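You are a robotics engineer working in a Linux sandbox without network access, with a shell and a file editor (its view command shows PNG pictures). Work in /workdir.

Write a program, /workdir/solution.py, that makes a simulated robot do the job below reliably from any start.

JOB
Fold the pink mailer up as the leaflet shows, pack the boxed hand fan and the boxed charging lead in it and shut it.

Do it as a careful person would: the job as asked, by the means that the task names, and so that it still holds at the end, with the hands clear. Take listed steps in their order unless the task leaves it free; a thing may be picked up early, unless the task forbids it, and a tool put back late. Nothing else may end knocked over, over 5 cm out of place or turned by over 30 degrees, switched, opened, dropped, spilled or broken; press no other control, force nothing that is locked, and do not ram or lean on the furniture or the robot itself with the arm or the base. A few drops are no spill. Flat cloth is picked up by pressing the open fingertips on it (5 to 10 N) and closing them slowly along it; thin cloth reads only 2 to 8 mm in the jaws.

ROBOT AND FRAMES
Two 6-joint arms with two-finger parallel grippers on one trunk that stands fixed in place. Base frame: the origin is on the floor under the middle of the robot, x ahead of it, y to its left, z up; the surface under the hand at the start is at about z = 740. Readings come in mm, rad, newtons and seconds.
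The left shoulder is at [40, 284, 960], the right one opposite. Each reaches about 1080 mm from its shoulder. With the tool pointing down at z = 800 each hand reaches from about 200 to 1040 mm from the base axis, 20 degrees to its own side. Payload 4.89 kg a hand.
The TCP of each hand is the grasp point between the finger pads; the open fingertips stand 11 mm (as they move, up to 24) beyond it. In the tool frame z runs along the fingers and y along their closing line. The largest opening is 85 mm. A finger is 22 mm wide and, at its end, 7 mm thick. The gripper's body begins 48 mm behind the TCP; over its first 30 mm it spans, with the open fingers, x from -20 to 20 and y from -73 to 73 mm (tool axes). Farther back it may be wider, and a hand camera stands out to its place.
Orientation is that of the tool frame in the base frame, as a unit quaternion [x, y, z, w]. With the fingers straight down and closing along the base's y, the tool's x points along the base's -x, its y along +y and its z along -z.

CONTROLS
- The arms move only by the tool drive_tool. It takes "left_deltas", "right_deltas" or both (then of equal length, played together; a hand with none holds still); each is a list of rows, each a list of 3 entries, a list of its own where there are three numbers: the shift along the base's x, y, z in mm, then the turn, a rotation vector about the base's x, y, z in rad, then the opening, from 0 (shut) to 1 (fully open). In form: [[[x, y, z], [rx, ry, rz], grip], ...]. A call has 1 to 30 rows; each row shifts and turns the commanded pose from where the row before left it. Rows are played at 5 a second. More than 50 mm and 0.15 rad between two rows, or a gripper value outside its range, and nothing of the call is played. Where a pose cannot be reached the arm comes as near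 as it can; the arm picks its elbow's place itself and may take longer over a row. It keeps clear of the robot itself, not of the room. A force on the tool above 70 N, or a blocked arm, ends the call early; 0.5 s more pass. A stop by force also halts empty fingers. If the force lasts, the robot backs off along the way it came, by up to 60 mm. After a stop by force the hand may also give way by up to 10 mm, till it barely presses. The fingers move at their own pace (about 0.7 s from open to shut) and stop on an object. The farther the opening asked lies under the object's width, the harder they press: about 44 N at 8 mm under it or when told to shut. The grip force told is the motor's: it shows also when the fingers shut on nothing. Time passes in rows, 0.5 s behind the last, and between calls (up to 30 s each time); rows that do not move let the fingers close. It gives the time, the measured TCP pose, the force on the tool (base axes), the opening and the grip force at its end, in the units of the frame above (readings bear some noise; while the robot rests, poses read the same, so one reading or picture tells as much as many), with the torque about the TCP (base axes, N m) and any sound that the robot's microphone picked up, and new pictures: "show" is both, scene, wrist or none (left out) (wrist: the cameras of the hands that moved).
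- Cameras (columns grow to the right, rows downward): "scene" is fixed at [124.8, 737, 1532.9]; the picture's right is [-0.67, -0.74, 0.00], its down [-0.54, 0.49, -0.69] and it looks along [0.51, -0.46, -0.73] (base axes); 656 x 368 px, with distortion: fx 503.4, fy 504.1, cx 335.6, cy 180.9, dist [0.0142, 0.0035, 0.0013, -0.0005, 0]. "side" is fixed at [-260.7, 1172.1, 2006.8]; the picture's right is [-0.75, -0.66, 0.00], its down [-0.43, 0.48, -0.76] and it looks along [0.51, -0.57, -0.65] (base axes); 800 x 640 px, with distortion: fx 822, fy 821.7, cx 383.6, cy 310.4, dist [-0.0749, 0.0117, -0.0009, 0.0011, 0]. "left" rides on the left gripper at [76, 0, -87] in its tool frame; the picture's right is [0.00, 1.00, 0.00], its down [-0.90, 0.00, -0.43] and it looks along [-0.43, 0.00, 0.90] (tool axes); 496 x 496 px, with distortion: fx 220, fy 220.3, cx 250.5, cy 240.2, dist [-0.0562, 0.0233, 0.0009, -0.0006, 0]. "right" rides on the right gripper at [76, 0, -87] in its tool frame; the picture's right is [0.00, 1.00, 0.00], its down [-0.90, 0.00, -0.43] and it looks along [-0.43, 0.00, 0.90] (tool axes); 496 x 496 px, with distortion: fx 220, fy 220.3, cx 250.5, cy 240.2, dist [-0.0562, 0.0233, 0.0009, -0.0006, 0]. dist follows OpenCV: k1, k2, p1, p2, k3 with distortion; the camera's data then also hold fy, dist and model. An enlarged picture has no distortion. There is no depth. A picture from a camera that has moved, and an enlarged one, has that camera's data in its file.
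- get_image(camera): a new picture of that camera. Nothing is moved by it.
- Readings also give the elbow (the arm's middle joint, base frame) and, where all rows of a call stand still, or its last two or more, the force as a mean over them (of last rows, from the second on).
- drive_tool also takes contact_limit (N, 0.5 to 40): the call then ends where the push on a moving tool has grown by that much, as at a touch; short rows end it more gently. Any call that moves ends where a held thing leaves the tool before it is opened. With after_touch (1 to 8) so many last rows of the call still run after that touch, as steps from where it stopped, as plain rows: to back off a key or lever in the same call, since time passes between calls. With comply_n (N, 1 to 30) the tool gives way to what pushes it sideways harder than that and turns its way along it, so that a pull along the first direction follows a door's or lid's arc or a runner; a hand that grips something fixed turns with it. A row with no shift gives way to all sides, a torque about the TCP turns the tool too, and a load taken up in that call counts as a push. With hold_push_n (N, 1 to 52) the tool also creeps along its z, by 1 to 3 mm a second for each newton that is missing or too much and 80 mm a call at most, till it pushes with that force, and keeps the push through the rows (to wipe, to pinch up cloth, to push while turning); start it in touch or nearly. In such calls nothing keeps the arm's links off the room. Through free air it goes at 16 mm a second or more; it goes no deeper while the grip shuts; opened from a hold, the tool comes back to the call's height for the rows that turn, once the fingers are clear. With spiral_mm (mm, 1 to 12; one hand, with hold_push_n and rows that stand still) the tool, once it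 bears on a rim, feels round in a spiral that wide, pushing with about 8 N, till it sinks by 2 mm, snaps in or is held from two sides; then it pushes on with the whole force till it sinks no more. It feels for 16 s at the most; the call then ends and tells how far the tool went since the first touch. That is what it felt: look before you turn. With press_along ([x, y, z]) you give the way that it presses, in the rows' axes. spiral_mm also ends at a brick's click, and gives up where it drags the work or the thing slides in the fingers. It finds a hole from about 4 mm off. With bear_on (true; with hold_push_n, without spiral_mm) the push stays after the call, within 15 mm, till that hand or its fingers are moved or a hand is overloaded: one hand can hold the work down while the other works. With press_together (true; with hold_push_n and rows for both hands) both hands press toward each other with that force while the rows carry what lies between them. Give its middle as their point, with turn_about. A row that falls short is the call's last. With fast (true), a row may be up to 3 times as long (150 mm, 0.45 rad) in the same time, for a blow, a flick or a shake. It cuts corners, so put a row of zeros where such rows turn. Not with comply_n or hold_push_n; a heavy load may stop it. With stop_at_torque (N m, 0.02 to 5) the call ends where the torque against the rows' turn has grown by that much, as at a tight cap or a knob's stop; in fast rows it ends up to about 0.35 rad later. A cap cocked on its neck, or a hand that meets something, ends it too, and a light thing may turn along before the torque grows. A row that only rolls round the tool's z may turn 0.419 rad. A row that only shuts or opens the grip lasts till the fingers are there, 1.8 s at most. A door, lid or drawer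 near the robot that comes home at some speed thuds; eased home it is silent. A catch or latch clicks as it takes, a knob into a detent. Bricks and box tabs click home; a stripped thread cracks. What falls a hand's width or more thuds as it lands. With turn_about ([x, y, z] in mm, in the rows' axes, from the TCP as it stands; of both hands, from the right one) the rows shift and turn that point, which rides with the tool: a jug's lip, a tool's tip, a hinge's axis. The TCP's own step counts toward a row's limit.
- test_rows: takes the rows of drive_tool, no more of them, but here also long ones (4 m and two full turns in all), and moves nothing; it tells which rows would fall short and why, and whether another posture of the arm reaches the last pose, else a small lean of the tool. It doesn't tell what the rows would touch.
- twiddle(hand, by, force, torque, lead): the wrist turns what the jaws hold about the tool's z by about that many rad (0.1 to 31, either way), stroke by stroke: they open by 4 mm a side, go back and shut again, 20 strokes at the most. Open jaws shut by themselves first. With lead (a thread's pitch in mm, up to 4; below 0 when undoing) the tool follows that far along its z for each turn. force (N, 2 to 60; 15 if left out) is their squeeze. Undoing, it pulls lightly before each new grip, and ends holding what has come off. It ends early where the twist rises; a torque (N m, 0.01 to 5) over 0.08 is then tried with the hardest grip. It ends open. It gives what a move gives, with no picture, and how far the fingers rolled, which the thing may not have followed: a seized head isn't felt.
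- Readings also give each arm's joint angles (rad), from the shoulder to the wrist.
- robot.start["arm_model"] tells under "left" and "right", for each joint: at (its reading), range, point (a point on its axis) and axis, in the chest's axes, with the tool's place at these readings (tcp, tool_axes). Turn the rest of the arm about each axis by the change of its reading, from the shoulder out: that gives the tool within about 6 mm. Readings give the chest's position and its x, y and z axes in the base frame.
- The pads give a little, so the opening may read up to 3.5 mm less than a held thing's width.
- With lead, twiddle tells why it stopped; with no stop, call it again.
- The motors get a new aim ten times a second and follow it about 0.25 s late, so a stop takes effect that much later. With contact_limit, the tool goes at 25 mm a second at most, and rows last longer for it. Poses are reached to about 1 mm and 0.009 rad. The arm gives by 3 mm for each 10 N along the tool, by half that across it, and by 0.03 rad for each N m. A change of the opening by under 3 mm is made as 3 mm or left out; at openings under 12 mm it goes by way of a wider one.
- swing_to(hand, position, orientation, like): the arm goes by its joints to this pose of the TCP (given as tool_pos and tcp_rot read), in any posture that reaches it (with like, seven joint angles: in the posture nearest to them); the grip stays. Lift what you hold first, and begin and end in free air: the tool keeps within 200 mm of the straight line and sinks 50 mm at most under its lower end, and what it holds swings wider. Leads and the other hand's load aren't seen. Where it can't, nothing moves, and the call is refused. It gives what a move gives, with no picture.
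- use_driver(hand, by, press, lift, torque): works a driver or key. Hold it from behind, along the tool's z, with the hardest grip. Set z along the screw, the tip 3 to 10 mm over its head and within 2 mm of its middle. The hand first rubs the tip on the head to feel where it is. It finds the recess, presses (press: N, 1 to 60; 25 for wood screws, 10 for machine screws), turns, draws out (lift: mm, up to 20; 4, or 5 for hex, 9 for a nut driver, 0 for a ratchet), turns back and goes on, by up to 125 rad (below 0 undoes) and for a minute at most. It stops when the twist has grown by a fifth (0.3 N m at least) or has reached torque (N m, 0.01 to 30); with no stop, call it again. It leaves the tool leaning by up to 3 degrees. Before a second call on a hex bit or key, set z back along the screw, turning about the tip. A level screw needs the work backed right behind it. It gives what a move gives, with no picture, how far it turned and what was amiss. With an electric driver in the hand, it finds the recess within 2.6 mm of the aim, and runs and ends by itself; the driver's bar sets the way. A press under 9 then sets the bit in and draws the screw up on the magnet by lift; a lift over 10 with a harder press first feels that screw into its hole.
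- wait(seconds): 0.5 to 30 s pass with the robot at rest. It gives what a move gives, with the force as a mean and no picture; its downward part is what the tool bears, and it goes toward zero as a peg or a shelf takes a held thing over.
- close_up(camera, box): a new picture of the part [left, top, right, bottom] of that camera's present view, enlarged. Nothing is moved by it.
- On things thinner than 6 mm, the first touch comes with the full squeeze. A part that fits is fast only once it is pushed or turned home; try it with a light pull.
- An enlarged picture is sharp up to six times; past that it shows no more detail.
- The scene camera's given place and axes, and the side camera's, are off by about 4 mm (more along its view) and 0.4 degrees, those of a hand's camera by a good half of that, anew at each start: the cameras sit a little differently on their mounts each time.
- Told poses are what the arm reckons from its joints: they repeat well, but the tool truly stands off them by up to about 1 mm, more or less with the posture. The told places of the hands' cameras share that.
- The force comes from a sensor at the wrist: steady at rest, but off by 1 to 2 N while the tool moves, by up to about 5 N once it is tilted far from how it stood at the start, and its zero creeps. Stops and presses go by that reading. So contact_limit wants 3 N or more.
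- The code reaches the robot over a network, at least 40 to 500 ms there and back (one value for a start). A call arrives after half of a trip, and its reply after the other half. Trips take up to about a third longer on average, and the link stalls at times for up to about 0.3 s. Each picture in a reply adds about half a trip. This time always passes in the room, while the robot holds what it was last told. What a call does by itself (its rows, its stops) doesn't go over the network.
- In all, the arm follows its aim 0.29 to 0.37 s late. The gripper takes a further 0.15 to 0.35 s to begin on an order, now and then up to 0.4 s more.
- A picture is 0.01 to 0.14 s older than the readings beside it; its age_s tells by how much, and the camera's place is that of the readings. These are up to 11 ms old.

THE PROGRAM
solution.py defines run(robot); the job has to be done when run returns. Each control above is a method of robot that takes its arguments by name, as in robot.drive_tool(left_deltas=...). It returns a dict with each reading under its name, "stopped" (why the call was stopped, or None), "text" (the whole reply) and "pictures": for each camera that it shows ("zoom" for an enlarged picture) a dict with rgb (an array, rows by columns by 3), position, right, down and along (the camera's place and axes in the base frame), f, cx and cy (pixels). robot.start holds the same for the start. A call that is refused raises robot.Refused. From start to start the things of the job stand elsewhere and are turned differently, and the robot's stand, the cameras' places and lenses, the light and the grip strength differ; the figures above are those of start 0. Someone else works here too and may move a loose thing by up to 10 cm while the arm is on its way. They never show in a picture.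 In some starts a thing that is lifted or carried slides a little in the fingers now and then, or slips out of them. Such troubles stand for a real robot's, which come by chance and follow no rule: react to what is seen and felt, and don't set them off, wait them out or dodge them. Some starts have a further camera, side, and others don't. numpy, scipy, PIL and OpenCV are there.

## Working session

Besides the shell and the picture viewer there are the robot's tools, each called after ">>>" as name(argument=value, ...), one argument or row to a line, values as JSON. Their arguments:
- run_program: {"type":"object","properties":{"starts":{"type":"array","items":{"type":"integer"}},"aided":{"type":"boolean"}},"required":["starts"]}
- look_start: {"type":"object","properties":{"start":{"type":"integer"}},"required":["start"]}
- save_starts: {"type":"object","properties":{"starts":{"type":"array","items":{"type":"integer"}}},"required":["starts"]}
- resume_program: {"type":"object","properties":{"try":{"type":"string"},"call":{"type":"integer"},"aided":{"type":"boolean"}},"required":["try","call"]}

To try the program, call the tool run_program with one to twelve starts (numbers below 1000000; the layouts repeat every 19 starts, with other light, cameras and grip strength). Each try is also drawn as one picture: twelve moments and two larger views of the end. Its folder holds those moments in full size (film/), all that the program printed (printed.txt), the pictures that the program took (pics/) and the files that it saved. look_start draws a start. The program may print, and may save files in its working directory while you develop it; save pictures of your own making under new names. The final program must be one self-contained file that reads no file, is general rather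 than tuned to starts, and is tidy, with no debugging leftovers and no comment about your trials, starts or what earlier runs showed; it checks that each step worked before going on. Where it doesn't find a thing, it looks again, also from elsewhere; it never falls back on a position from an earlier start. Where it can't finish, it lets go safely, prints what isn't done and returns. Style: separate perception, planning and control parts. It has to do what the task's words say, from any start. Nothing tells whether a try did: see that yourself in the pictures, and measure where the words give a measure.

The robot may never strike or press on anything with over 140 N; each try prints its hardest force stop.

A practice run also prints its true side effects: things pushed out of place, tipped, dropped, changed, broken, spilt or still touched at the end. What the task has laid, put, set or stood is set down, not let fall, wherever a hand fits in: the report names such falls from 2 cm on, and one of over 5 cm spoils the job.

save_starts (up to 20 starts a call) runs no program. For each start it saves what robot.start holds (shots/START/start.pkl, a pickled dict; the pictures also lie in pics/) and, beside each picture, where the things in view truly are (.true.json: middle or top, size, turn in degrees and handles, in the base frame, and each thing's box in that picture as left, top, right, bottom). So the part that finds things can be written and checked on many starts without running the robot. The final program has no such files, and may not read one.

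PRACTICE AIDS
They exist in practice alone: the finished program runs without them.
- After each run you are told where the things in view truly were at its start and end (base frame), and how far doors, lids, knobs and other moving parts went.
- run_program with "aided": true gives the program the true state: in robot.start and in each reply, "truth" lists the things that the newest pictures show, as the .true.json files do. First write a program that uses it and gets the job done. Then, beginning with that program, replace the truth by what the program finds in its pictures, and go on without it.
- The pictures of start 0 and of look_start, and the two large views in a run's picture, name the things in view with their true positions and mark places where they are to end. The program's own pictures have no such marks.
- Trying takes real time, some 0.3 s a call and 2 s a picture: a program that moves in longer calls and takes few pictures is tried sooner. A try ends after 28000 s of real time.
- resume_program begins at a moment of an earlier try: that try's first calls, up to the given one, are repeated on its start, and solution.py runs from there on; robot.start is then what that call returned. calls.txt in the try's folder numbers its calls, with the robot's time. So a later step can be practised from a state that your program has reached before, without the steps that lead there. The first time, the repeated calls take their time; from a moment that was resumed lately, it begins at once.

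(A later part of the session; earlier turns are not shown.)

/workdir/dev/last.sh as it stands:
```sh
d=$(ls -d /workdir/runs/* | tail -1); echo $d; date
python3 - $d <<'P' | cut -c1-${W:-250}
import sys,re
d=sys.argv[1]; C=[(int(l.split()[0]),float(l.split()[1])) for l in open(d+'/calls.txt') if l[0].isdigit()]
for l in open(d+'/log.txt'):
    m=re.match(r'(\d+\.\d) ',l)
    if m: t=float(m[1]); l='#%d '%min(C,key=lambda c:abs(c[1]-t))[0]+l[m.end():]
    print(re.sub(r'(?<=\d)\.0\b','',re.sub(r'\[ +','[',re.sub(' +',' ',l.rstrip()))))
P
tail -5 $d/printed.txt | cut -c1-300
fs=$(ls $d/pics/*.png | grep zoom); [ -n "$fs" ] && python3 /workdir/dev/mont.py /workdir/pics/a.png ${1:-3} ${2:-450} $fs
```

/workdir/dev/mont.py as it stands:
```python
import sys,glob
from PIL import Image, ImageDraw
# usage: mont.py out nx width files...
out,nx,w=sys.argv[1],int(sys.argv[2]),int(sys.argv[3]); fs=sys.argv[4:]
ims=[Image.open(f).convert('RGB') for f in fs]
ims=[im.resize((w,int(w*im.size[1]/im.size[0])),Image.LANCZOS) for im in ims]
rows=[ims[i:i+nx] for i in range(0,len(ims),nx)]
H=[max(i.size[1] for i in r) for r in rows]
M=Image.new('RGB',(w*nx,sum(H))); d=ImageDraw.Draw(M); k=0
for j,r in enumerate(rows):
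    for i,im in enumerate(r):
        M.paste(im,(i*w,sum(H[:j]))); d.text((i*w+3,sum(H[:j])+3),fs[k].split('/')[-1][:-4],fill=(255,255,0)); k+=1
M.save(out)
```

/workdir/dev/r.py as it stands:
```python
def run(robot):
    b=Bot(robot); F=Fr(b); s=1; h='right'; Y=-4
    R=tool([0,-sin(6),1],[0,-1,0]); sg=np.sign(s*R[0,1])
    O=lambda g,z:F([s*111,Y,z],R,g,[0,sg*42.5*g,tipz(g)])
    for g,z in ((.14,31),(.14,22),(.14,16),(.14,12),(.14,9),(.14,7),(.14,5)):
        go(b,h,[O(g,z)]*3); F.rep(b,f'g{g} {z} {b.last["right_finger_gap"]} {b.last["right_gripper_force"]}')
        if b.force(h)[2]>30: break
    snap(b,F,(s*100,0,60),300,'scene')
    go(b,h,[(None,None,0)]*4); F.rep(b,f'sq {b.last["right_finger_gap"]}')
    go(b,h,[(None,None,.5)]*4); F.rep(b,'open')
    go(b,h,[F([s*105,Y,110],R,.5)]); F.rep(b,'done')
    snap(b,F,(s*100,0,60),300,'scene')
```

>>> resume_program(
  try="024_start5",
  call=111,
  aided=true,
)

```text
start 5: the program ran to its end; ended at 337 s after 13 calls; force stops 0; side effects: mailer left inner is still touched; picture: runs/025_start5/film.png
truly, at the start (base frame, mm): pink mailer middle [672.0, 166.0, 741.0], turned -92.0 degrees; boxed hand fan middle [630.0, -183.0, 758.0], turned 29.0 degrees; pink mailer inside top [676.0, 166.0, 743.0], turned -92.0 degrees; boxed charging lead middle [839.0, -143.0, 749.0], turned -35.0 degrees; pink mailer left front ear middle [574.0, 305.0, 741.0], turned to -0.0 degrees (shut 90.0, open 0.0); pink mailer left outer wall middle [677.0, 312.0, 741.0], turned to -0.0 degrees (shut 90.0, open 0.0); pink mailer left wall top middle [678.0, 353.0, 741.0], turned to 0.0 degrees (shut 90.0, open 0.0); pink mailer left inner wall middle [680.0, 393.0, 741.0], turned to 0.0 degrees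 (shut 90.0, open 0.0); electric cross screwdriver middle [663.0, -521.0, 899.0], turned 0.0 degrees; pink mailer right inner wall middle [664.0, -61.0, 741.0], turned to 0.0 degrees (shut 90.0, open 0.0); cross screwdriver middle [748.0, -521.0, 841.0], turned 0.0 degrees; pink mailer right wall top middle [665.0, -21.0, 741.0], turned to 0.0 degrees (shut 90.0, open 0.0); pink mailer front wall middle [568.0, 170.0, 741.0], turned to 0.0 degrees (shut 90.0, open 0.0); way bar (green end pushed in: it drives in; red: o middle [663.0, -526.0, 848.0], slid to 5.0 (shut -5.0, open 5.0); pink mailer left back ear middle [779.0, 298.0, 741.0], turned to 0.0 degrees (shut 90.0, open 0.0); pink mailer right outer wall middle [667.0, 20.0, 741.0], turned to -0.0 degrees (shut 90.0, open 0.0)
truly, at the end (base frame, mm): pink mailer middle [611.0, 190.0, 742.0], turned -89.0 degrees; boxed hand fan middle [630.0, -183.0, 758.0], turned 29.0 degrees; pink mailer inside top [615.0, 190.0, 743.0], turned -89.0 degrees; boxed charging lead middle [839.0, -143.0, 749.0], turned -35.0 degrees; pink mailer left inner wall middle [607.0, 417.0, 741.0], turned to 0.9 degrees (shut 90.0, open 0.0); pink mailer left wall top middle [608.0, 377.0, 741.0], turned to -0.8 degrees (shut 90.0, open 0.0); pink mailer right inner wall middle [613.0, 67.0, 823.0], turned to 71.4 degrees (shut 90.0, open 0.0); pink mailer left outer wall middle [609.0, 336.0, 742.0], turned to -0.0 degrees (shut 90.0, open 0.0); pink mailer right lid wing middle [683.0, 66.0, 881.0], turned to 1.4 degrees (shut 90.0, open 0.0); pink mailer right wall top middle [614.0, 34.0, 803.0], turned to 31.9 degrees (shut 90.0, open 0.0); pink mailer right front ear middle [570.0, 83.0, 782.0], turned to 87.5 degrees (shut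 90.0, open 0.0); pink mailer right back ear middle [654.0, 83.0, 781.0], turned to 84.7 degrees (shut 90.0, open 0.0); pink mailer right outer wall middle [613.0, 58.0, 771.0], turned to 50.8 degrees (shut 90.0, open 0.0); pink mailer left back ear middle [650.0, 297.0, 781.0], turned to 87.5 degrees (shut 90.0, open 0.0); pink mailer left front ear middle [567.0, 295.0, 782.0], turned to 89.9 degrees (shut 90.0, open 0.0); pink mailer lid middle [682.0, 191.0, 881.0], turned to 11.1 degrees (shut 90.0, open 0.0)
truly, parts that move: pink mailer left front ear turns from 90 (shut) to 0 (open) degrees: -0 at the start, -0 to 89.9 on the way, 89.9 at the end; pink mailer left outer wall turns from 90 (shut) to 0 (open) degrees: -0 at the start, -2.2 to 0.7 on the way, -0 at the end; pink mailer left wall top turns from 90 (shut) to 0 (open) degrees: 0 at the start, -0.8 to 0.8 on the way, -0.8 at the end; pink mailer left inner wall turns from 90 (shut) to 0 (open) degrees: 0 at the start, 0 to 1.2 on the way, 0.9 at the end; pink mailer right inner wall turns from 90 (shut) to 0 (open) degrees: 0 at the start, 0 to 119.9 on the way, 71.4 at the end; pink mailer right wall top turns from 90 (shut) to 0 (open) degrees: 0 at the start, 0 to 63.2 on the way, 31.9 at the end; pink mailer front wall turns from 90 (shut) to 0 (open) degrees: 0 at the start, 0 to 83 on the way, 82.7 at the end; way bar (green end pushed in: it drives in; red: o slides from -5 (shut) to 5 (open) mm: 5 at the start, 5 to 5 on the way, 5 at the end
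```

```bash
cd /workdir; bash dev/last.sh 2 600
```

```text
/workdir/runs/025_start5
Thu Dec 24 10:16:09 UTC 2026
 ! {'stopped': 'stopped in row 3 (right hand): the held thing left the tool; the commanded pose is now the measured one'}
#112 g0.14 31 10.9 1.5 L [-215.8 -0.2 5.5] [2.7 -2.8 34.8] R [105.2 -5.1 29.7] [-2.7 0.3 -0.6] m[611, 190, 743] -89 t0 FW=82 LBE=88 LFE=90 LIW=1 LOW=-2 LWT=1 RBE=90 RFE=90 RIW=120 RLW=1 ROW=90 RWT=59
#113 g0.14 22 10.9 1 L [-215.8 -0.2 5.5] [2.5 -2.7 34.8] R [104.6 -4. 23. ] [-1.7 -0.7 1.8] m[611, 190, 742] -89 t0 FW=83 LBE=88 LFE=90 LIW=1 LOW=-1 RBE=90 RFE=90 RIW=120 RLW=1 ROW=90 RWT=58
#114 g0.14 16 10.9 1 L [-215.8 -0.2 5.5] [2.5 -2.7 35. ] R [104.7 -4.2 16.8] [-2. -1.3 1.1] m[611, 190, 742] -89 t0 FW=83 LBE=88 LFE=90 LIW=1 LOW=-1 RBE=90 RFE=90 RIW=120 RLW=1 ROW=90 RWT=59
#115 g0.14 12 10.9 0.7 L [-215.8 -0.2 5.5] [2.4 -2.8 34.9] R [105.2 -4.1 13.1] [-1.4 0.3 0.9] m[611, 190, 742] -89 t0 BW=83 FW=83 LBE=88 LFE=90 LIW=1 LOW=-1 RBE=90 RFE=90 RIW=120 ROW=90 RWT=59
#116 g0.14 9 10.9 1.3 L [-215.8 -0.2 5.5] [2.4 -2.8 35.1] R [105.1 -3.7 9.9] [-2. -1.2 1.4] m[611, 190, 742] -89 t0 BW=83 FW=83 LBE=88 LFE=90 LIW=1 LOW=-1 RBE=90 RFE=90 RIW=120 ROW=90 RWT=59
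#117 g0.14 7 10.9 0.6 L [-215.8 -0.2 5.5] [2.5 -2.7 34.7] R [105.1 -3.8 9.8] [-1.8 0.1 3.3] m[611, 190, 742] -89 t0 BW=83 FW=83 LBE=88 LFE=90 LIW=1 LOW=-1 RBE=90 RFE=90 RIW=119 ROW=90 RWT=60
#118 g0.14 5 10.9 0.4 L [-215.8 -0.1 5.5] [2.4 -2.5 34.7] R [104.8 -3.8 9.5] [-0.8 -1.1 7.7] m[611, 190, 742] -89 t0 BW=83 FW=83 LBE=88 LFE=90 LIW=1 RBE=90 RFE=90 RIW=119 ROW=90 RWT=60
#121 sq 9.2 L [-215.8 -0.2 5.5] [2.1 -2.5 34.4] R [104.8 -3.9 9.7] [-0.6 -0.4 9.2] m[611, 190, 742] -89 t0 BW=83 FW=83 LBE=88 LFE=90 LIW=1 RBE=90 RFE=90 RIW=119 ROW=90 RWT=61
#122 open L [-215.8 -0.1 5.5] [2.4 -2.7 34.7] R [104.9 -4.2 12.3] [0.6 1. 2.7] m[611, 190, 742] -89 t0 BW=83 FW=83 LBE=88 LFE=90 LIW=1 LWT=-1 RBE=90 RFE=90 RIW=109 ROW=90 RWT=57
#123 done L [-215.8 -0.1 5.5] [2.2 -2.4 34.1] R [105. -4.3 111. ] [0.3 -0.5 -0.5] m[611, 190, 742] -89 t0 LBE=88 LFE=90 LIW=1 LWT=-1 L=11 RBE=85 RFE=88 RIW=71 RLW=1 ROW=51 RWT=32
```

```bash
cd /workdir/dev; sed -i 's/for g,z in ((.14,31).*/for g,z in ((.14,5),(.14,2),(.14,-1),(.14,-4),(.14,-7),(.14,-9)):/; s/>30: break/>50: break/' r.py
cat lib0.py s1.py s2.py s3.py s4.py r.py > ../solution.py
```

```text
(no output)
```

>>> resume_program(
  try="025_start5",
  call=116,
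  aided=true,
)

```text
start 5: the program ran to its end; ended at 343 s after 12 calls; force stops 1, the hardest at 76 N; side effects: mailer left inner is still touched; picture: runs/026_start5/film.png
truly, at the start (base frame, mm): pink mailer middle [672.0, 166.0, 741.0], turned -92.0 degrees; boxed hand fan middle [630.0, -183.0, 758.0], turned 29.0 degrees; pink mailer inside top [676.0, 166.0, 743.0], turned -92.0 degrees; boxed charging lead middle [839.0, -143.0, 749.0], turned -35.0 degrees; pink mailer left front ear middle [574.0, 305.0, 741.0], turned to -0.0 degrees (shut 90.0, open 0.0); pink mailer left outer wall middle [677.0, 312.0, 741.0], turned to -0.0 degrees (shut 90.0, open 0.0); pink mailer left wall top middle [678.0, 353.0, 741.0], turned to 0.0 degrees (shut 90.0, open 0.0); pink mailer left inner wall middle [680.0, 393.0, 741.0], turned to 0.0 degrees (shut 90.0, open 0.0); electric cross screwdriver middle [663.0, -521.0, 899.0], turned 0.0 degrees; pink mailer right inner wall middle [664.0, -61.0, 741.0], turned to 0.0 degrees (shut 90.0, open 0.0); cross screwdriver middle [748.0, -521.0, 841.0], turned 0.0 degrees; pink mailer right wall top middle [665.0, -21.0, 741.0], turned to 0.0 degrees (shut 90.0, open 0.0); pink mailer front wall middle [568.0, 170.0, 741.0], turned to 0.0 degrees (shut 90.0, open 0.0); way bar (green end pushed in: it drives in; red: o middle [663.0, -526.0, 848.0], slid to 5.0 (shut -5.0, open 5.0); pink mailer left back ear middle [779.0, 298.0, 741.0], turned to 0.0 degrees (shut 90.0, open 0.0); pink mailer right outer wall middle [667.0, 20.0, 741.0], turned to -0.0 degrees (shut 90.0, open 0.0)
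truly, at the end (base frame, mm): pink mailer middle [613.0, 191.0, 742.0], turned -89.0 degrees; boxed hand fan middle [630.0, -183.0, 758.0], turned 29.0 degrees; pink mailer inside top [617.0, 191.0, 743.0], turned -89.0 degrees; boxed charging lead middle [839.0, -143.0, 749.0], turned -35.0 degrees; pink mailer left inner wall middle [608.0, 418.0, 741.0], turned to 0.2 degrees (shut 90.0, open 0.0); pink mailer left wall top middle [609.0, 378.0, 741.0], turned to -0.2 degrees (shut 90.0, open 0.0); pink mailer right wall top middle [615.0, 86.0, 818.0], turned to 70.3 degrees (shut 90.0, open 0.0); pink mailer right inner wall middle [615.0, 89.0, 782.0], turned to 108.8 degrees (shut 90.0, open 0.0); pink mailer right outer wall middle [616.0, 82.0, 779.0], turned to 89.9 degrees (shut 90.0, open 0.0); pink mailer left outer wall middle [610.0, 337.0, 741.0], turned to -0.0 degrees (shut 90.0, open 0.0); pink mailer right front ear middle [575.0, 85.0, 781.0], turned to 89.6 degrees (shut 90.0, open 0.0); pink mailer right lid wing middle [685.0, 67.0, 881.0], turned to 1.4 degrees (shut 90.0, open 0.0); pink mailer right back ear middle [656.0, 87.0, 781.0], turned to 89.6 degrees (shut 90.0, open 0.0); pink mailer left back ear middle [651.0, 298.0, 781.0], turned to 87.5 degrees (shut 90.0, open 0.0); pink mailer left front ear middle [570.0, 295.0, 781.0], turned to 89.9 degrees (shut 90.0, open 0.0); pink mailer lid middle [682.0, 192.0, 881.0], turned to 11.1 degrees (shut 90.0, open 0.0)
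truly, parts that move: pink mailer left front ear turns from 90 (shut) to 0 (open) degrees: -0 at the start, -0 to 89.9 on the way, 89.9 at the end; pink mailer left outer wall turns from 90 (shut) to 0 (open) degrees: -0 at the start, -2.2 to -0 on the way, -0 at the end; pink mailer left wall top turns from 90 (shut) to 0 (open) degrees: 0 at the start, -0.8 to 0.8 on the way, -0.2 at the end; pink mailer left inner wall turns from 90 (shut) to 0 (open) degrees: 0 at the start, 0 to 1.2 on the way, 0.2 at the end; pink mailer right inner wall turns from 90 (shut) to 0 (open) degrees: 0 at the start, 0 to 119.9 on the way, 108.8 at the end; pink mailer right wall top turns from 90 (shut) to 0 (open) degrees: 0 at the start, 0 to 71.1 on the way, 70.3 at the end; pink mailer front wall turns from 90 (shut) to 0 (open) degrees: 0 at the start, 0 to 83.6 on the way, 83.6 at the end; way bar (green end pushed in: it drives in; red: o slides from -5 (shut) to 5 (open) mm: 5 at the start, 5 to 5 on the way, 5 at the end
```

```bash
cd /workdir; bash dev/last.sh 2 600
```

```text
/workdir/runs/026_start5
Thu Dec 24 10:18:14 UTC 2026
#117 g0.14 5 10.9 0.3 L [-215.8 -1.2 5.5] [2.1 -2.4 34.4] R [104.4 -4.9 9.2] [-0.9 -4.6 9.9] m[611, 190, 741] -89 t0 BW=83 FW=83 LBE=88 LFE=90 LIW=1 LWT=-1 RBE=90 RFE=90 RIW=118 ROW=90 RWT=60
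#118 g0.14 2 10.9 0.3 L [-215.8 -1.2 5.5] [2.2 -2.4 34. ] R [104.1 -4.8 8.7] [-0.1 -5.3 15.1] m[611, 190, 741] -89 t0 BW=83 FW=83 LBE=88 LFE=90 LIW=1 LWT=-1 RBE=90 RFE=90 RIW=115 ROW=90 RWT=64
#119 g0.14 -1 10.9 0.4 L [-215.8 -1.3 5.5] [2.2 -2.4 33.8] R [103.9 -4.7 8.2] [1.2 -6.5 19.8] m[611, 190, 741] -89 t0 BW=83 FW=83 LBE=88 LFE=90 LIW=1 LWT=-1 RBE=90 RFE=90 RIW=111 ROW=90 RWT=67
#120 g0.14 -4 10.9 1.2 L [-215.8 -1.4 5.5] [1.8 -3.6 35.3] R [104.1 -4.3 7.7] [1.2 -13.7 43.9] m[611, 190, 742] -89 t0 BW=83 FW=83 LBE=88 LFE=90 LIW=1 LWT=-1 RBE=90 RFE=90 RIW=110 ROW=90 RWT=69
 ! {'stopped': 'stopped in row 3 (right hand): the force on the tool passed its limit at 76 N (the readings are from after the stop); the commanded pose is now the measured one'}
#121 g0.14 -7 11.2 1.9 L [-216.5 0.8 5.9] [0.3 -2.6 6.9] R [103.5 -1.5 8.4] [2.2 -3.6 9.5] m[613, 191, 741] -89 t0 BW=84 FW=83 LBE=88 LFE=90 RBE=90 RFE=90 RIW=109 ROW=90 RWT=69
#122 g0.14 -9 11.2 1.4 L [-216.5 0.7 6. ] [-0.1 -1.5 4.8] R [103.5 -2. 7.5] [4.2 -4.3 40.1] m[613, 191, 741] -89 t0 BW=84 FW=84 LBE=88 LFE=90 RBE=90 RFE=90 RIW=109 ROW=90 RWT=70
#125 sq 9.2 L [-216.4 0.7 6. ] [-0.6 -1.8 4.6] R [104.5 -2. 7.9] [6.3 -4.8 39.7] m[613, 191, 742] -89 t0 BW=84 FW=84 LBE=88 LFE=90 LOW=-1 RBE=90 RFE=90 RIW=109 ROW=90 RWT=71
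#126 open L [-216.4 1.1 5.9] [0.4 -2.2 6.5] R [104.5 -2. 10.8] [-0.1 -1.1 2.7] m[613, 191, 741] -89 t0 BW=84 FW=84 LBE=88 LFE=90 RBE=90 RFE=90 RIW=108 ROW=90 RWT=71
#127 done L [-216.4 1.1 5.9] [0.1 -2.4 7. ] R [106.3 -6.4 90.9] [0.3 -0.6 -0.6] m[613, 191, 742] -89 t0 LBE=88 LFE=90 L=11 RBE=90 RFE=90 RIW=109 RLW=1 ROW=90 RWT=70
```

```bash
cd /workdir/dev; ls -la; wc -l *.py; cat lib0.py
```

```text
total 80
drwxr-xr-x 2 agent agent 4096 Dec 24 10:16 .
drwxr-xr-x 7 agent agent 4096 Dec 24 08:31 ..
-rw-r--r-- 1 agent agent 1445 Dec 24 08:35 camlib.py
-rw-r--r-- 1 agent agent 1187 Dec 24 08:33 e1.py
-rw-r--r-- 1 agent agent 1445 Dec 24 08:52 e2.py
-rw-r--r-- 1 agent agent 1389 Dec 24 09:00 e3.py
-rw-r--r-- 1 agent agent 1091 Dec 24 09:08 e4.py
-rw-r--r-- 1 agent agent 4467 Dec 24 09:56 fake.py
-rw-r--r-- 1 agent agent 1327 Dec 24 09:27 ik.py
-rw-r--r-- 1 agent agent  602 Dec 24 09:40 last.sh
-rw-r--r-- 1 agent agent 6017 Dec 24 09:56 lib0.py
-rw-r--r-- 1 agent agent  623 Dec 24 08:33 mont.py
-rw-r--r-- 1 agent agent  648 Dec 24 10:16 r.py
-rw-r--r-- 1 agent agent 1454 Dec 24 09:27 s1.py
-rw-r--r-- 1 agent agent 1772 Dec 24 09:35 s2.py
-rw-r--r-- 1 agent agent 1457 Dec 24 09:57 s3.py
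-rw-r--r-- 1 agent agent 2366 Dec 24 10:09 s4.py
   24 camlib.py
   24 e1.py
   24 e2.py
   24 e3.py
   20 e4.py
   71 fake.py
   19 ik.py
   98 lib0.py
   13 mont.py
   12 r.py
   25 s1.py
   28 s2.py
   26 s3.py
   40 s4.py
  448 total
import numpy as np, json, pickle
from scipy.spatial.transform import Rotation as Rot
np.set_printoptions(precision=1, suppress=True, linewidth=200)
def unit(v):
    v=np.asarray(v,float); return v/np.linalg.norm(v)
def axes(z,x):
    z=unit(z); x=np.asarray(x,float); x=unit(x-z*(x@z)); return np.column_stack([x,np.cross(z,x),z])
LOG=open('log.txt','w')
def log(*a):
    print(*a,file=LOG); LOG.flush()
class Bot:
    def __init__(s,robot):
        s.r=robot; s.last=robot.start; s.cmd={}; s.T={}; s.cams={}
        s.note(robot.start)
        if 'left_tool_pos' not in s.last: s.last=robot.wait(seconds=0.5)
        for h in ('left','right'):
            p,R=s.pose(h); s.cmd[h]=[p,R,min(1,max(0,s.last[h+'_finger_gap']/85))]
    def note(s,o):
        s.now={t['name'].replace('pink mailer','m'):t for t in o.get('truth') or []}
        s.T.update(s.now)
        for c,p in o.get('pictures',{}).items(): s.cams[c]=p
    def ang(s):
        m=s.T['m']
        return f"m{m['centre']} {m['yaw']} t{m['tilt']} "+' '.join(''.join(w[0] for w in n.split()[1:]).upper()+f"={t['now']:.0f}" for n,t in sorted(s.now.items()) if n.startswith('m ') and 'now' in t and abs(t['now'])>=0.6)
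    def pose(s,h):
        return np.array(s.last[h+'_tool_pos'],float),Rot.from_quat(s.last[h+'_tcp_rot']).as_matrix()
    def force(s,h): return np.array(s.last[h+'_wrist_force'],float)
    def zoom(s,cam,p,size):
        if cam in ('left','right'):
            t,R=s.pose(cam); pos=t+R@[76,0,-87]; A=np.array([R@[0,1,0],R@[-0.9027,0,-0.43],R@[-0.43,0,0.9027]]); f,cx,cy=220,248,248; W,H=496,496
        else:
            if cam not in s.cams: s.note(s.r.get_image(camera=cam))
            c=s.cams[cam]; pos=c['position']; A=np.array([c['right'],c['down'],c['along']]); f,cx,cy=c['f'],c['cx'],c['cy']; H,W=c['rgb'].shape[:2]
        v=A@(np.asarray(p)-pos); u,w,r=cx+f*v[0]/v[2],cy+f*v[1]/v[2],f*size/2/v[2]
        o=s.r.close_up(camera=cam,box=[int(max(0,u-r)),int(max(0,w-r*H/W)),int(min(W,u+r)),int(min(H,w+r*H/W))]); s.note(o); return o
    def path(s,step=40,astep=0.12,show=None,opts={},**goals):
        rows={h:[] for h in goals}
        for i in range(max(len(v) for v in goals.values())):
            n=1; G={}
            for h,v in goals.items():
                p,R,g=v[min(i,len(v)-1)]
                p0,R0,g0=s.cmd[h]; p=p0 if p is None else np.asarray(p,float); R=R0 if R is None else R; g=g0 if g is None else g
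                rv=Rot.from_matrix(R@R0.T).as_rotvec(); G[h]=(p-p0,rv,g); s.cmd[h]=[p,R,g]
                n=max(n,int(np.ceil(np.linalg.norm(p-p0)/step)),int(np.ceil(np.linalg.norm(rv)/astep)))
            for h,(d,rv,g) in G.items(): rows[h]+=[[(d/n).tolist(),(rv/n).tolist(),float(g)]]*n
        n=len(rows[h])
        for k in range(0,n,30):
            kw={h+'_deltas':rows[h][k:k+30] for h in rows}
            if show and k+30>=n: kw['show']=show
            s.last=s.r.drive_tool(**kw,**opts); s.note(s.last)
            ex={k:v for k,v in s.last.items() if not k.startswith(('left_','right_','chest','left joints','right joints')) and k not in('stops so far','text','time','truth','pictures') and v is not None}
            if ex: log('   !',str({k:v for k,v in ex.items() if not k.startswith('stopped in')})[:200].replace('the force on the tool changed by as much as was asked; the commanded pose now lies on the row','touch'))
            if any('out of reach' in k or 'leant' in k for k in ex) or 'blocked' in str(s.last['stopped']): raise RuntimeError('fault')
            if s.last['stopped']: break
        for h in goals:
            p,R=s.pose(h)
            if s.last['stopped'] or np.linalg.norm(p-s.cmd[h][0])>8 or 'hold_push_n' in opts: s.cmd[h][:2]=p,R
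        return s.last
    def move(s,step=40,astep=0.12,show=None,opts={},**goals):
        return s.path(step,astep,show,opts,**{h:[v] for h,v in goals.items()})
def tipz(g): return 11+np.sqrt(57.5**2-(37-42.5*(1-g))**2)-44
sin=lambda d:np.sin(np.radians(d)); cos=lambda d:np.cos(np.radians(d))
class Fr:
    def __init__(s,b):
        m=b.T['m']; s.M=Rot.from_euler('z',m['yaw'],degrees=True).as_matrix(); s.c=np.array(m['centre'],float); s.c[2]=740
    def __call__(s,p,R,g,pt=None):
        R=s.M@R; pt=[0,0,tipz(g)] if pt is None else pt
        return (s.c+s.M@np.asarray(p,float)-R@np.asarray(pt,float),R,g)
    def w(s,p): return s.c+s.M@np.asarray(p,float)
    def at(s,b,h,pt=None):
        p,R=b.pose(h); pt=[0,0,tipz(b.cmd[h][2])] if pt is None else pt
        return s.M.T@(p+R@np.asarray(pt,float)-s.c)
    def rep(s,b,tag,ptl=None,ptr=None):
        log(f"{b.last['time']:.1f} {tag:8s} L",s.at(b,'left',ptl),s.M.T@b.force('left'),'R',s.at(b,'right',ptr),s.M.T@b.force('right'),b.ang())

HAND={-1:'left',1:'right'}
def tool(d,cam): return axes(-np.asarray(d,float),cam)
def go(b,h,wps,**k): return b.path(**{h:list(wps)},**k)
def sync(b,h):
    p,R=b.pose(h)
    if np.linalg.norm(p-b.cmd[h][0])>1.0: b.cmd[h][:2]=p,R
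def rise(b,h,dz,v=(0,0,1)):
    sync(b,h); go(b,h,[(b.cmd[h][0]+np.array(v)*dz,None,None)]); sync(b,h)
def wait(b,t): b.last=b.r.wait(seconds=t); b.note(b.last)
def bear(b,h,n): go(b,h,[(None,None,None)]*5,opts=dict(hold_push_n=n,bear_on=True,press_along=[0,0,-1]))
def snap(b,F,p=(0,30,60),size=600,cam='side'): b.zoom(cam,F.w(p),size)
def pry(b,F,h,edge,out,cam,r,tops):
    """edge: point on the flap's free edge, out: unit vector from hinge to edge"""
    out=np.array(out,float); up=np.array([0,0,1.]); edge=np.array(edge,float)
    R=tool(out*sin(3)+up*cos(3),cam); A=[0,42.5*np.sign(R[:,1]@out),11]
    P=lambda o,z:F(edge+out*o+up*z,R,1,A)
    go(b,h,[P(7,40),P(7,10),P(7,4)])
    go(b,h,[P(7,-4)],step=0.5,opts=dict(contact_limit=3)); z=F.at(b,h,A)[2]-0.7
    for i,top in enumerate(tops):
        if i: go(b,h,[P(8,r*sin(tops[i-1])),P(8,10),P(7,3),P(7,z)])
        go(b,h,[P(-3,z)],step=2); F.rep(b,'in',A,A)
        go(b,h,[P((r-3)*cos(a)-r+1.5*sin(a),z+0.4+1.5+(r-3)*sin(a)-1.5*cos(a)-(2*a/top if i else 0)) for a in np.linspace(0,top,4)[1:]]); F.rep(b,f'pry{top}',A,A)
    return R,A
```

```bash
cd /workdir/dev; cat s1.py s2.py s3.py s4.py r.py; cat last.sh
```

```text
def lean(s,t,cam=1): return tool([s*sin(t),0,cos(t)],[s*cam,0,0])
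def hold(b,F,s,X,Y,t,n=35):
    h=HAND[s]; R=lean(s,t)
    go(b,h,[F([X,Y,110],R,1),F([X,Y,5+11*sin(t)],R,1)]); bear(b,h,n)
def front(b):
    F=Fr(b); X=-40; R=tool([0,-sin(3),cos(3)],[-1,0,0])
    b.move(left=F([X,-105,110],R,1),right=F([50,75,110],lean(1,25),1))
    hold(b,F,1,50,75,25); F=Fr(b); F.rep(b,'hold')
    R,A=pry(b,F,'left',[X,-140.5,0],[0,-1,0],[-1,0,0],74,(25,35))
    P=lambda a,r,dz=0:F([X,-66.5-r*cos(a)-1.5*sin(a),1.5+r*sin(a)-1.5*cos(a)-dz],R,1,A)
    go(b,'left',[F([X,-150,40],R,1,A),F([X,-148,3],R,1,A)]); F.rep(b,'down',A); F=Fr(b)
    go(b,'left',[P(a,72,12) for a in (12,12,22,33,45)]); F.rep(b,'45',A)
    go(b,'left',[P(60,73,14),P(75,74,17),P(90,55)]); F.rep(b,'90',A)
    go(b,'left',[P(a,55) for a in (105,120,130,137)]); F.rep(b,'137',A)
    for t in (3,4,8): wait(b,t); F.rep(b,f'w{t}',A)
    F=Fr(b)
    go(b,'left',[P(a,55) for a in (120,105,90,75)]); F.rep(b,'back',A)
def grab_front(b,h,X):
    F=Fr(b); R=lean(np.sign(X),0)
    go(b,h,[F([X,-66.5,52],R,0.6)]); go(b,h,[F([X,-66.5,48],R,0)]+[(None,None,0)]*3); F.rep(b,'pinch'); return F,R
def relocate(b,goal,yaw):
    F,R=grab_front(b,'left',-40)
    rise(b,'right',120); go(b,'right',[F([250,75,150],lean(1,25),0)])
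    G=Fr(b); G.c[:2]=goal; G.M=Rot.from_euler('z',yaw,degrees=True).as_matrix()
    go(b,'left',[F([-40,-66.5,52],R,0),G([-40,-66.5,52],R,0)],step=15,astep=0.06); G.rep(b,'moved')
def letgo(b,h):
    go(b,h,[(b.cmd[h][0]-[0,0,4],None,None)]+[(None,None,0.5)]*4); rise(b,h,70)
def back(b):
    F=Fr(b); X=-40
    b.move(left=F([X,300,100],tool([0,0,1],[-1,0,0]),1),right=F([215,0,110],lean(1,20),1))
    hold(b,F,1,215,0,20); F=Fr(b); F.rep(b,'hold')
    R=tool([0,sin(3),cos(3)],[-1,0,0]); A=[0,42.5*np.sign(R[1,1]),11]; h='left'
    Q=lambda o,z:F([X,340+o,z],R,1,A)
    go(b,h,[Q(7,40),Q(7,10),Q(7,4)])
    go(b,h,[Q(7,-4)],step=0.5,opts=dict(contact_limit=3)); z=F.at(b,h,A)[2]-0.7
    go(b,h,[Q(-3,z)],step=2); F.rep(b,'in',A)
    P=lambda e,r=267,dz=0:F([X,66.5+r*cos(e),1.5+r*sin(e)-dz],R,1,A)
    go(b,h,[P(2,270,1.5),P(5,268.5,1.5),P(9,266,1.5),P(13,263,1.5),P(17,260,1.5),P(18,257,1.5)]); F.rep(b,'pry',A)
    go(b,h,[Q(8,70),Q(8,10),Q(7,2)]); F.rep(b,'free',A)
    go(b,h,[Q(-2,1)],step=3); F.rep(b,'in',A)
    for es in (((4,269,7),(9,268,7),(15,267,7),(22,267,7)),((30,267,7),(38,268,8),(46,269,10)),((55,270,13),(65,271,16),(75,271,20)),((85,271,20),(95,271,20),(105,250,0),(115,240,0))):
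        go(b,h,[P(*e) for e in es]); F.rep(b,f'el{es[-1][0]}',A)
def back2(b):
    F=Fr(b); X=-40; h='left'
    def P(e,r,t,g):
        R=tool([0,sin(t),cos(t)],[-1,0,0])
        return F([X,66.5+r*cos(e)+1.5*sin(e),1.5+r*sin(e)-1.5*cos(e)],R,g,[0,42.5*g*np.sign(R[1,1]),tipz(g)])
    for es in (((125,245,20,1),(135,245,40,1)),((135,245,40,.75),(135,245,40,.5),(135,245,40,.25),(135,245,40,0),(135,245,40,0)),((131,160,40,0),(127,90,40,0),(127,58,40,0)),((135,58,40,0),(140,58,40,0)),((144,58,38,0),)):
        go(b,h,[P(*e) for e in es]); F.rep(b,f'el{es[-1][0]}')
    snap(b,F)
    for t in (3,4,8): wait(b,t); F.rep(b,f'w{t}')
    go(b,h,[P(e,58,40,0) for e in (130,115,100,85,70)]); F.rep(b,'free'); rise(b,h,150,F.M@[-1,0.2,0.5])
    snap(b,F)
def ears(b,s):
    F=Fr(b); h=HAND[s]; R=lean(s,35)
    def W(e,X,Y,g,z=25): return F([s*X,e*Y,z],R,g,[0,42.5*g*e*np.sign(R[1,1]),tipz(g)])
    go(b,h,[F([s*215,0,50],R,1),W(1,200,85,1),W(1,155,85,1)])
    go(b,h,[W(1,155,68,1),W(1,153,55,.75),W(1,148,42,.55),W(1,138,32,.4),W(1,125,26,.3),W(1,110,22,.3)],step=10); F.rep(b,'be')
    go(b,h,[W(1,190,5,0),W(-1,200,100,0),W(-1,152,100,0)])
    go(b,h,[W(-1,152,68,0),W(-1,148,42,0),W(-1,138,30,0),W(-1,125,24,0),W(-1,110,22,0)]); F.rep(b,'fe')
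    go(b,h,[W(-1,190,5,0),F([s*160,-10,130],R,0),F([s*40,-10,130],R,0)]); F.rep(b,'look')
    go(b,h,[F([s*200,-10,130],R,0)])
    R=tool([s*sin(10),-sin(8),1],[s,0,0]); g=0.8
    go(b,h,[F([s*200,0,42],R,g)]+[(None,None,g)]*3)
    go(b,h,[F([s*58,0,42],R,g)],step=10); F.rep(b,'swept')
    wait(b,10)
    go(b,h,[(None,None,0)]*5); F.rep(b,'shut')
    go(b,h,[F([s*58,-10,110],R,0)]); F.rep(b,'free')
def nudge(b,s):
    F=Fr(b); h=HAND[s]; R=lean(s,45)
    go(b,h,[F([s*190,-10,110],R,0),F([s*190,0,50],R,0)])
    for e in (1,-1):
        R=tool([s*sin(35),e*sin(25),cos(40)],[s,0,0])
        go(b,h,[F([s*190,e*115,50],R,0),F([s*95,e*115,50],R,0)])
        go(b,h,[F([s*95,e*73,50],R,0)],step=10); F.rep(b,'nudge')
        go(b,h,[F([s*95,e*115,50],R,0)]); F.rep(b,'nudged')
        go(b,h,[F([s*95,e*73,50],R,0)],step=10); wait(b,8); F.rep(b,'nudge')
        go(b,h,[F([s*95,e*115,50],R,0)],step=5); F.rep(b,'nudged')
        go(b,h,[F([s*190,e*115,50],R,0)])
def pry1(b,F,h,edge,out,cam,links,top):
    out=np.array(out,float); up=np.array([0,0,1.]); edge=np.array(edge,float)
    R=tool(out*sin(3)+up*cos(3),cam); A=[0,42.5*np.sign(R[:,1]@out),11]
    P=lambda o,z:F(edge+out*o+up*z,R,1,A)
    go(b,h,[P(7,70),P(7,10),P(7,4)])
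    go(b,h,[P(7,-4)],step=0.5,opts=dict(contact_limit=3)); z=F.at(b,h,A)[2]-0.7
    go(b,h,[P(-3,z)],step=2); F.rep(b,'in',A,A); o=(F.at(b,h,A)-edge)@out
    def E(t):
        a=t/len(links)*np.arange(1,len(links)+1); L=np.array(links)
        return P(o+L@cos(a)-L.sum()+1.5*sin(t)-3*cos(t),z+0.4+1.5+L@sin(a)-1.5*cos(t)-3*sin(t))
    go(b,h,[E(t) for t in np.linspace(0,top,int(top/9)+1)[1:]]); F.rep(b,'pry',A,A)
    go(b,h,[P(8,sum(links)*sin(top)),P(8,10),P(7,4)]); F.rep(b,'free',A,A)
    return R,A
def side_up(b,s):
    F=Fr(b); h=HAND[s]
    R,A=pry1(b,F,h,[s*260.5,0,0],[s,0,0],[0,-1,0],(6.8,70.4),54)
    P=lambda e,r,dz:F([s*(108.3+r*cos(e)),-e/6*(e>35),1.5+r*sin(e)-dz],R,1,A)
    go(b,h,[P(e,146,15) for e in (8,14,20,30,40,50)]); F.rep(b,'50',A,A)
    go(b,h,[P(e,146,18) for e in (60,70)]); F.rep(b,'70',A,A)
    go(b,h,[P(e,146,20) for e in (80,90,96,104)]); F.rep(b,'104',A,A)
    snap(b,F,(s*100,0,60),400,'scene')
def roll(b,s):
    F=Fr(b); h=HAND[s]; Y=-8
    def tl(t): return tool([s*sin(t),-sin(8),cos(t)],[0,-1,0])
    R=tl(3); sg=np.sign(s*R[0,1]); A=[0,42.5*sg,11]
    P=lambda e,r,dz:F([s*(108.3+r*cos(e)),Y,1.5+r*sin(e)-dz],R,1,A)
    go(b,h,[P(e,148,18) for e in (90,75,60,45)]+[F([s*225,Y,150],R,1,A)]); F.rep(b,'rest')
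    def W(o,t,i,tilt,g,d=50):
        th=o+t+i; x=108.3+75*cos(o)+6.8*cos(o+t)+d*cos(th)+1.5*sin(th); z=1.5+75*sin(o)+6.8*sin(o+t)+d*sin(th)-1.5*cos(th)
        return F([s*x,Y,z],tl(tilt),g,[0,-sg*(42.5*g+5),tipz(g)])
    g=0.7
    go(b,h,[F([s*270,Y,150],tl(10),g),F([s*270,Y,80],tl(40),g),W(34,2,11,45,g)]); F.rep(b,'ready')
    for st in (((55,10,25,35,g),(75,15,30,30,g),(88,18,36,30,g)),((91,25,50,30,g),),((91,35,65,25,g),),((91,45,80,12,.6),)):
        go(b,h,[W(*x) for x in st],step=10); F.rep(b,'roll')
    O=lambda g,z:F([s*110.5,Y,z],tl(0),g,[0,sg*42.5*g,tipz(g)])
    for g,z in ((.5,42),(.4,36),(.3,32),(.2,32),(.1,32)):
        go(b,h,[O(g,z)]*3); F.rep(b,f'g{g}')
    snap(b,F,(s*100,0,60),300,'scene')
    go(b,h,[F([s*105,Y,40],tl(0),.6)]*4+[F([s*105,Y,110],tl(0),.6)]); F.rep(b,'done')
    snap(b,F,(s*100,0,60),300,'scene')
def run(robot):
    b=Bot(robot); F=Fr(b); s=1; h='right'; Y=-4
    R=tool([0,-sin(6),1],[0,-1,0]); sg=np.sign(s*R[0,1])
    O=lambda g,z:F([s*111,Y,z],R,g,[0,sg*42.5*g,tipz(g)])
    for g,z in ((.14,5),(.14,2),(.14,-1),(.14,-4),(.14,-7),(.14,-9)):
        go(b,h,[O(g,z)]*3); F.rep(b,f'g{g} {z} {b.last["right_finger_gap"]} {b.last["right_gripper_force"]}')
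        if b.force(h)[2]>50: break
    snap(b,F,(s*100,0,60),300,'scene')
    go(b,h,[(None,None,0)]*4); F.rep(b,f'sq {b.last["right_finger_gap"]}')
    go(b,h,[(None,None,.5)]*4); F.rep(b,'open')
    go(b,h,[F([s*105,Y,110],R,.5)]); F.rep(b,'done')
    snap(b,F,(s*100,0,60),300,'scene')
d=$(ls -d /workdir/runs/* | tail -1); echo $d; date
python3 - $d <<'P' | cut -c1-${W:-250}
import sys,re
d=sys.argv[1]; C=[(int(l.split()[0]),float(l.split()[1])) for l in open(d+'/calls.txt') if l[0].isdigit()]
for l in open(d+'/log.txt'):
    m=re.match(r'(\d+\.\d) ',l)
    if m: t=float(m[1]); l='#%d '%min(C,key=lambda c:abs(c[1]-t))[0]+l[m.end():]
    print(re.sub(r'(?<=\d)\.0\b','',re.sub(r'\[ +','[',re.sub(' +',' ',l.rstrip()))))
P
tail -5 $d/printed.txt | cut -c1-300
fs=$(ls $d/pics/*.png | grep zoom); [ -n "$fs" ] && python3 /workdir/dev/mont.py /workdir/pics/a.png ${1:-3} ${2:-450} $fs
```

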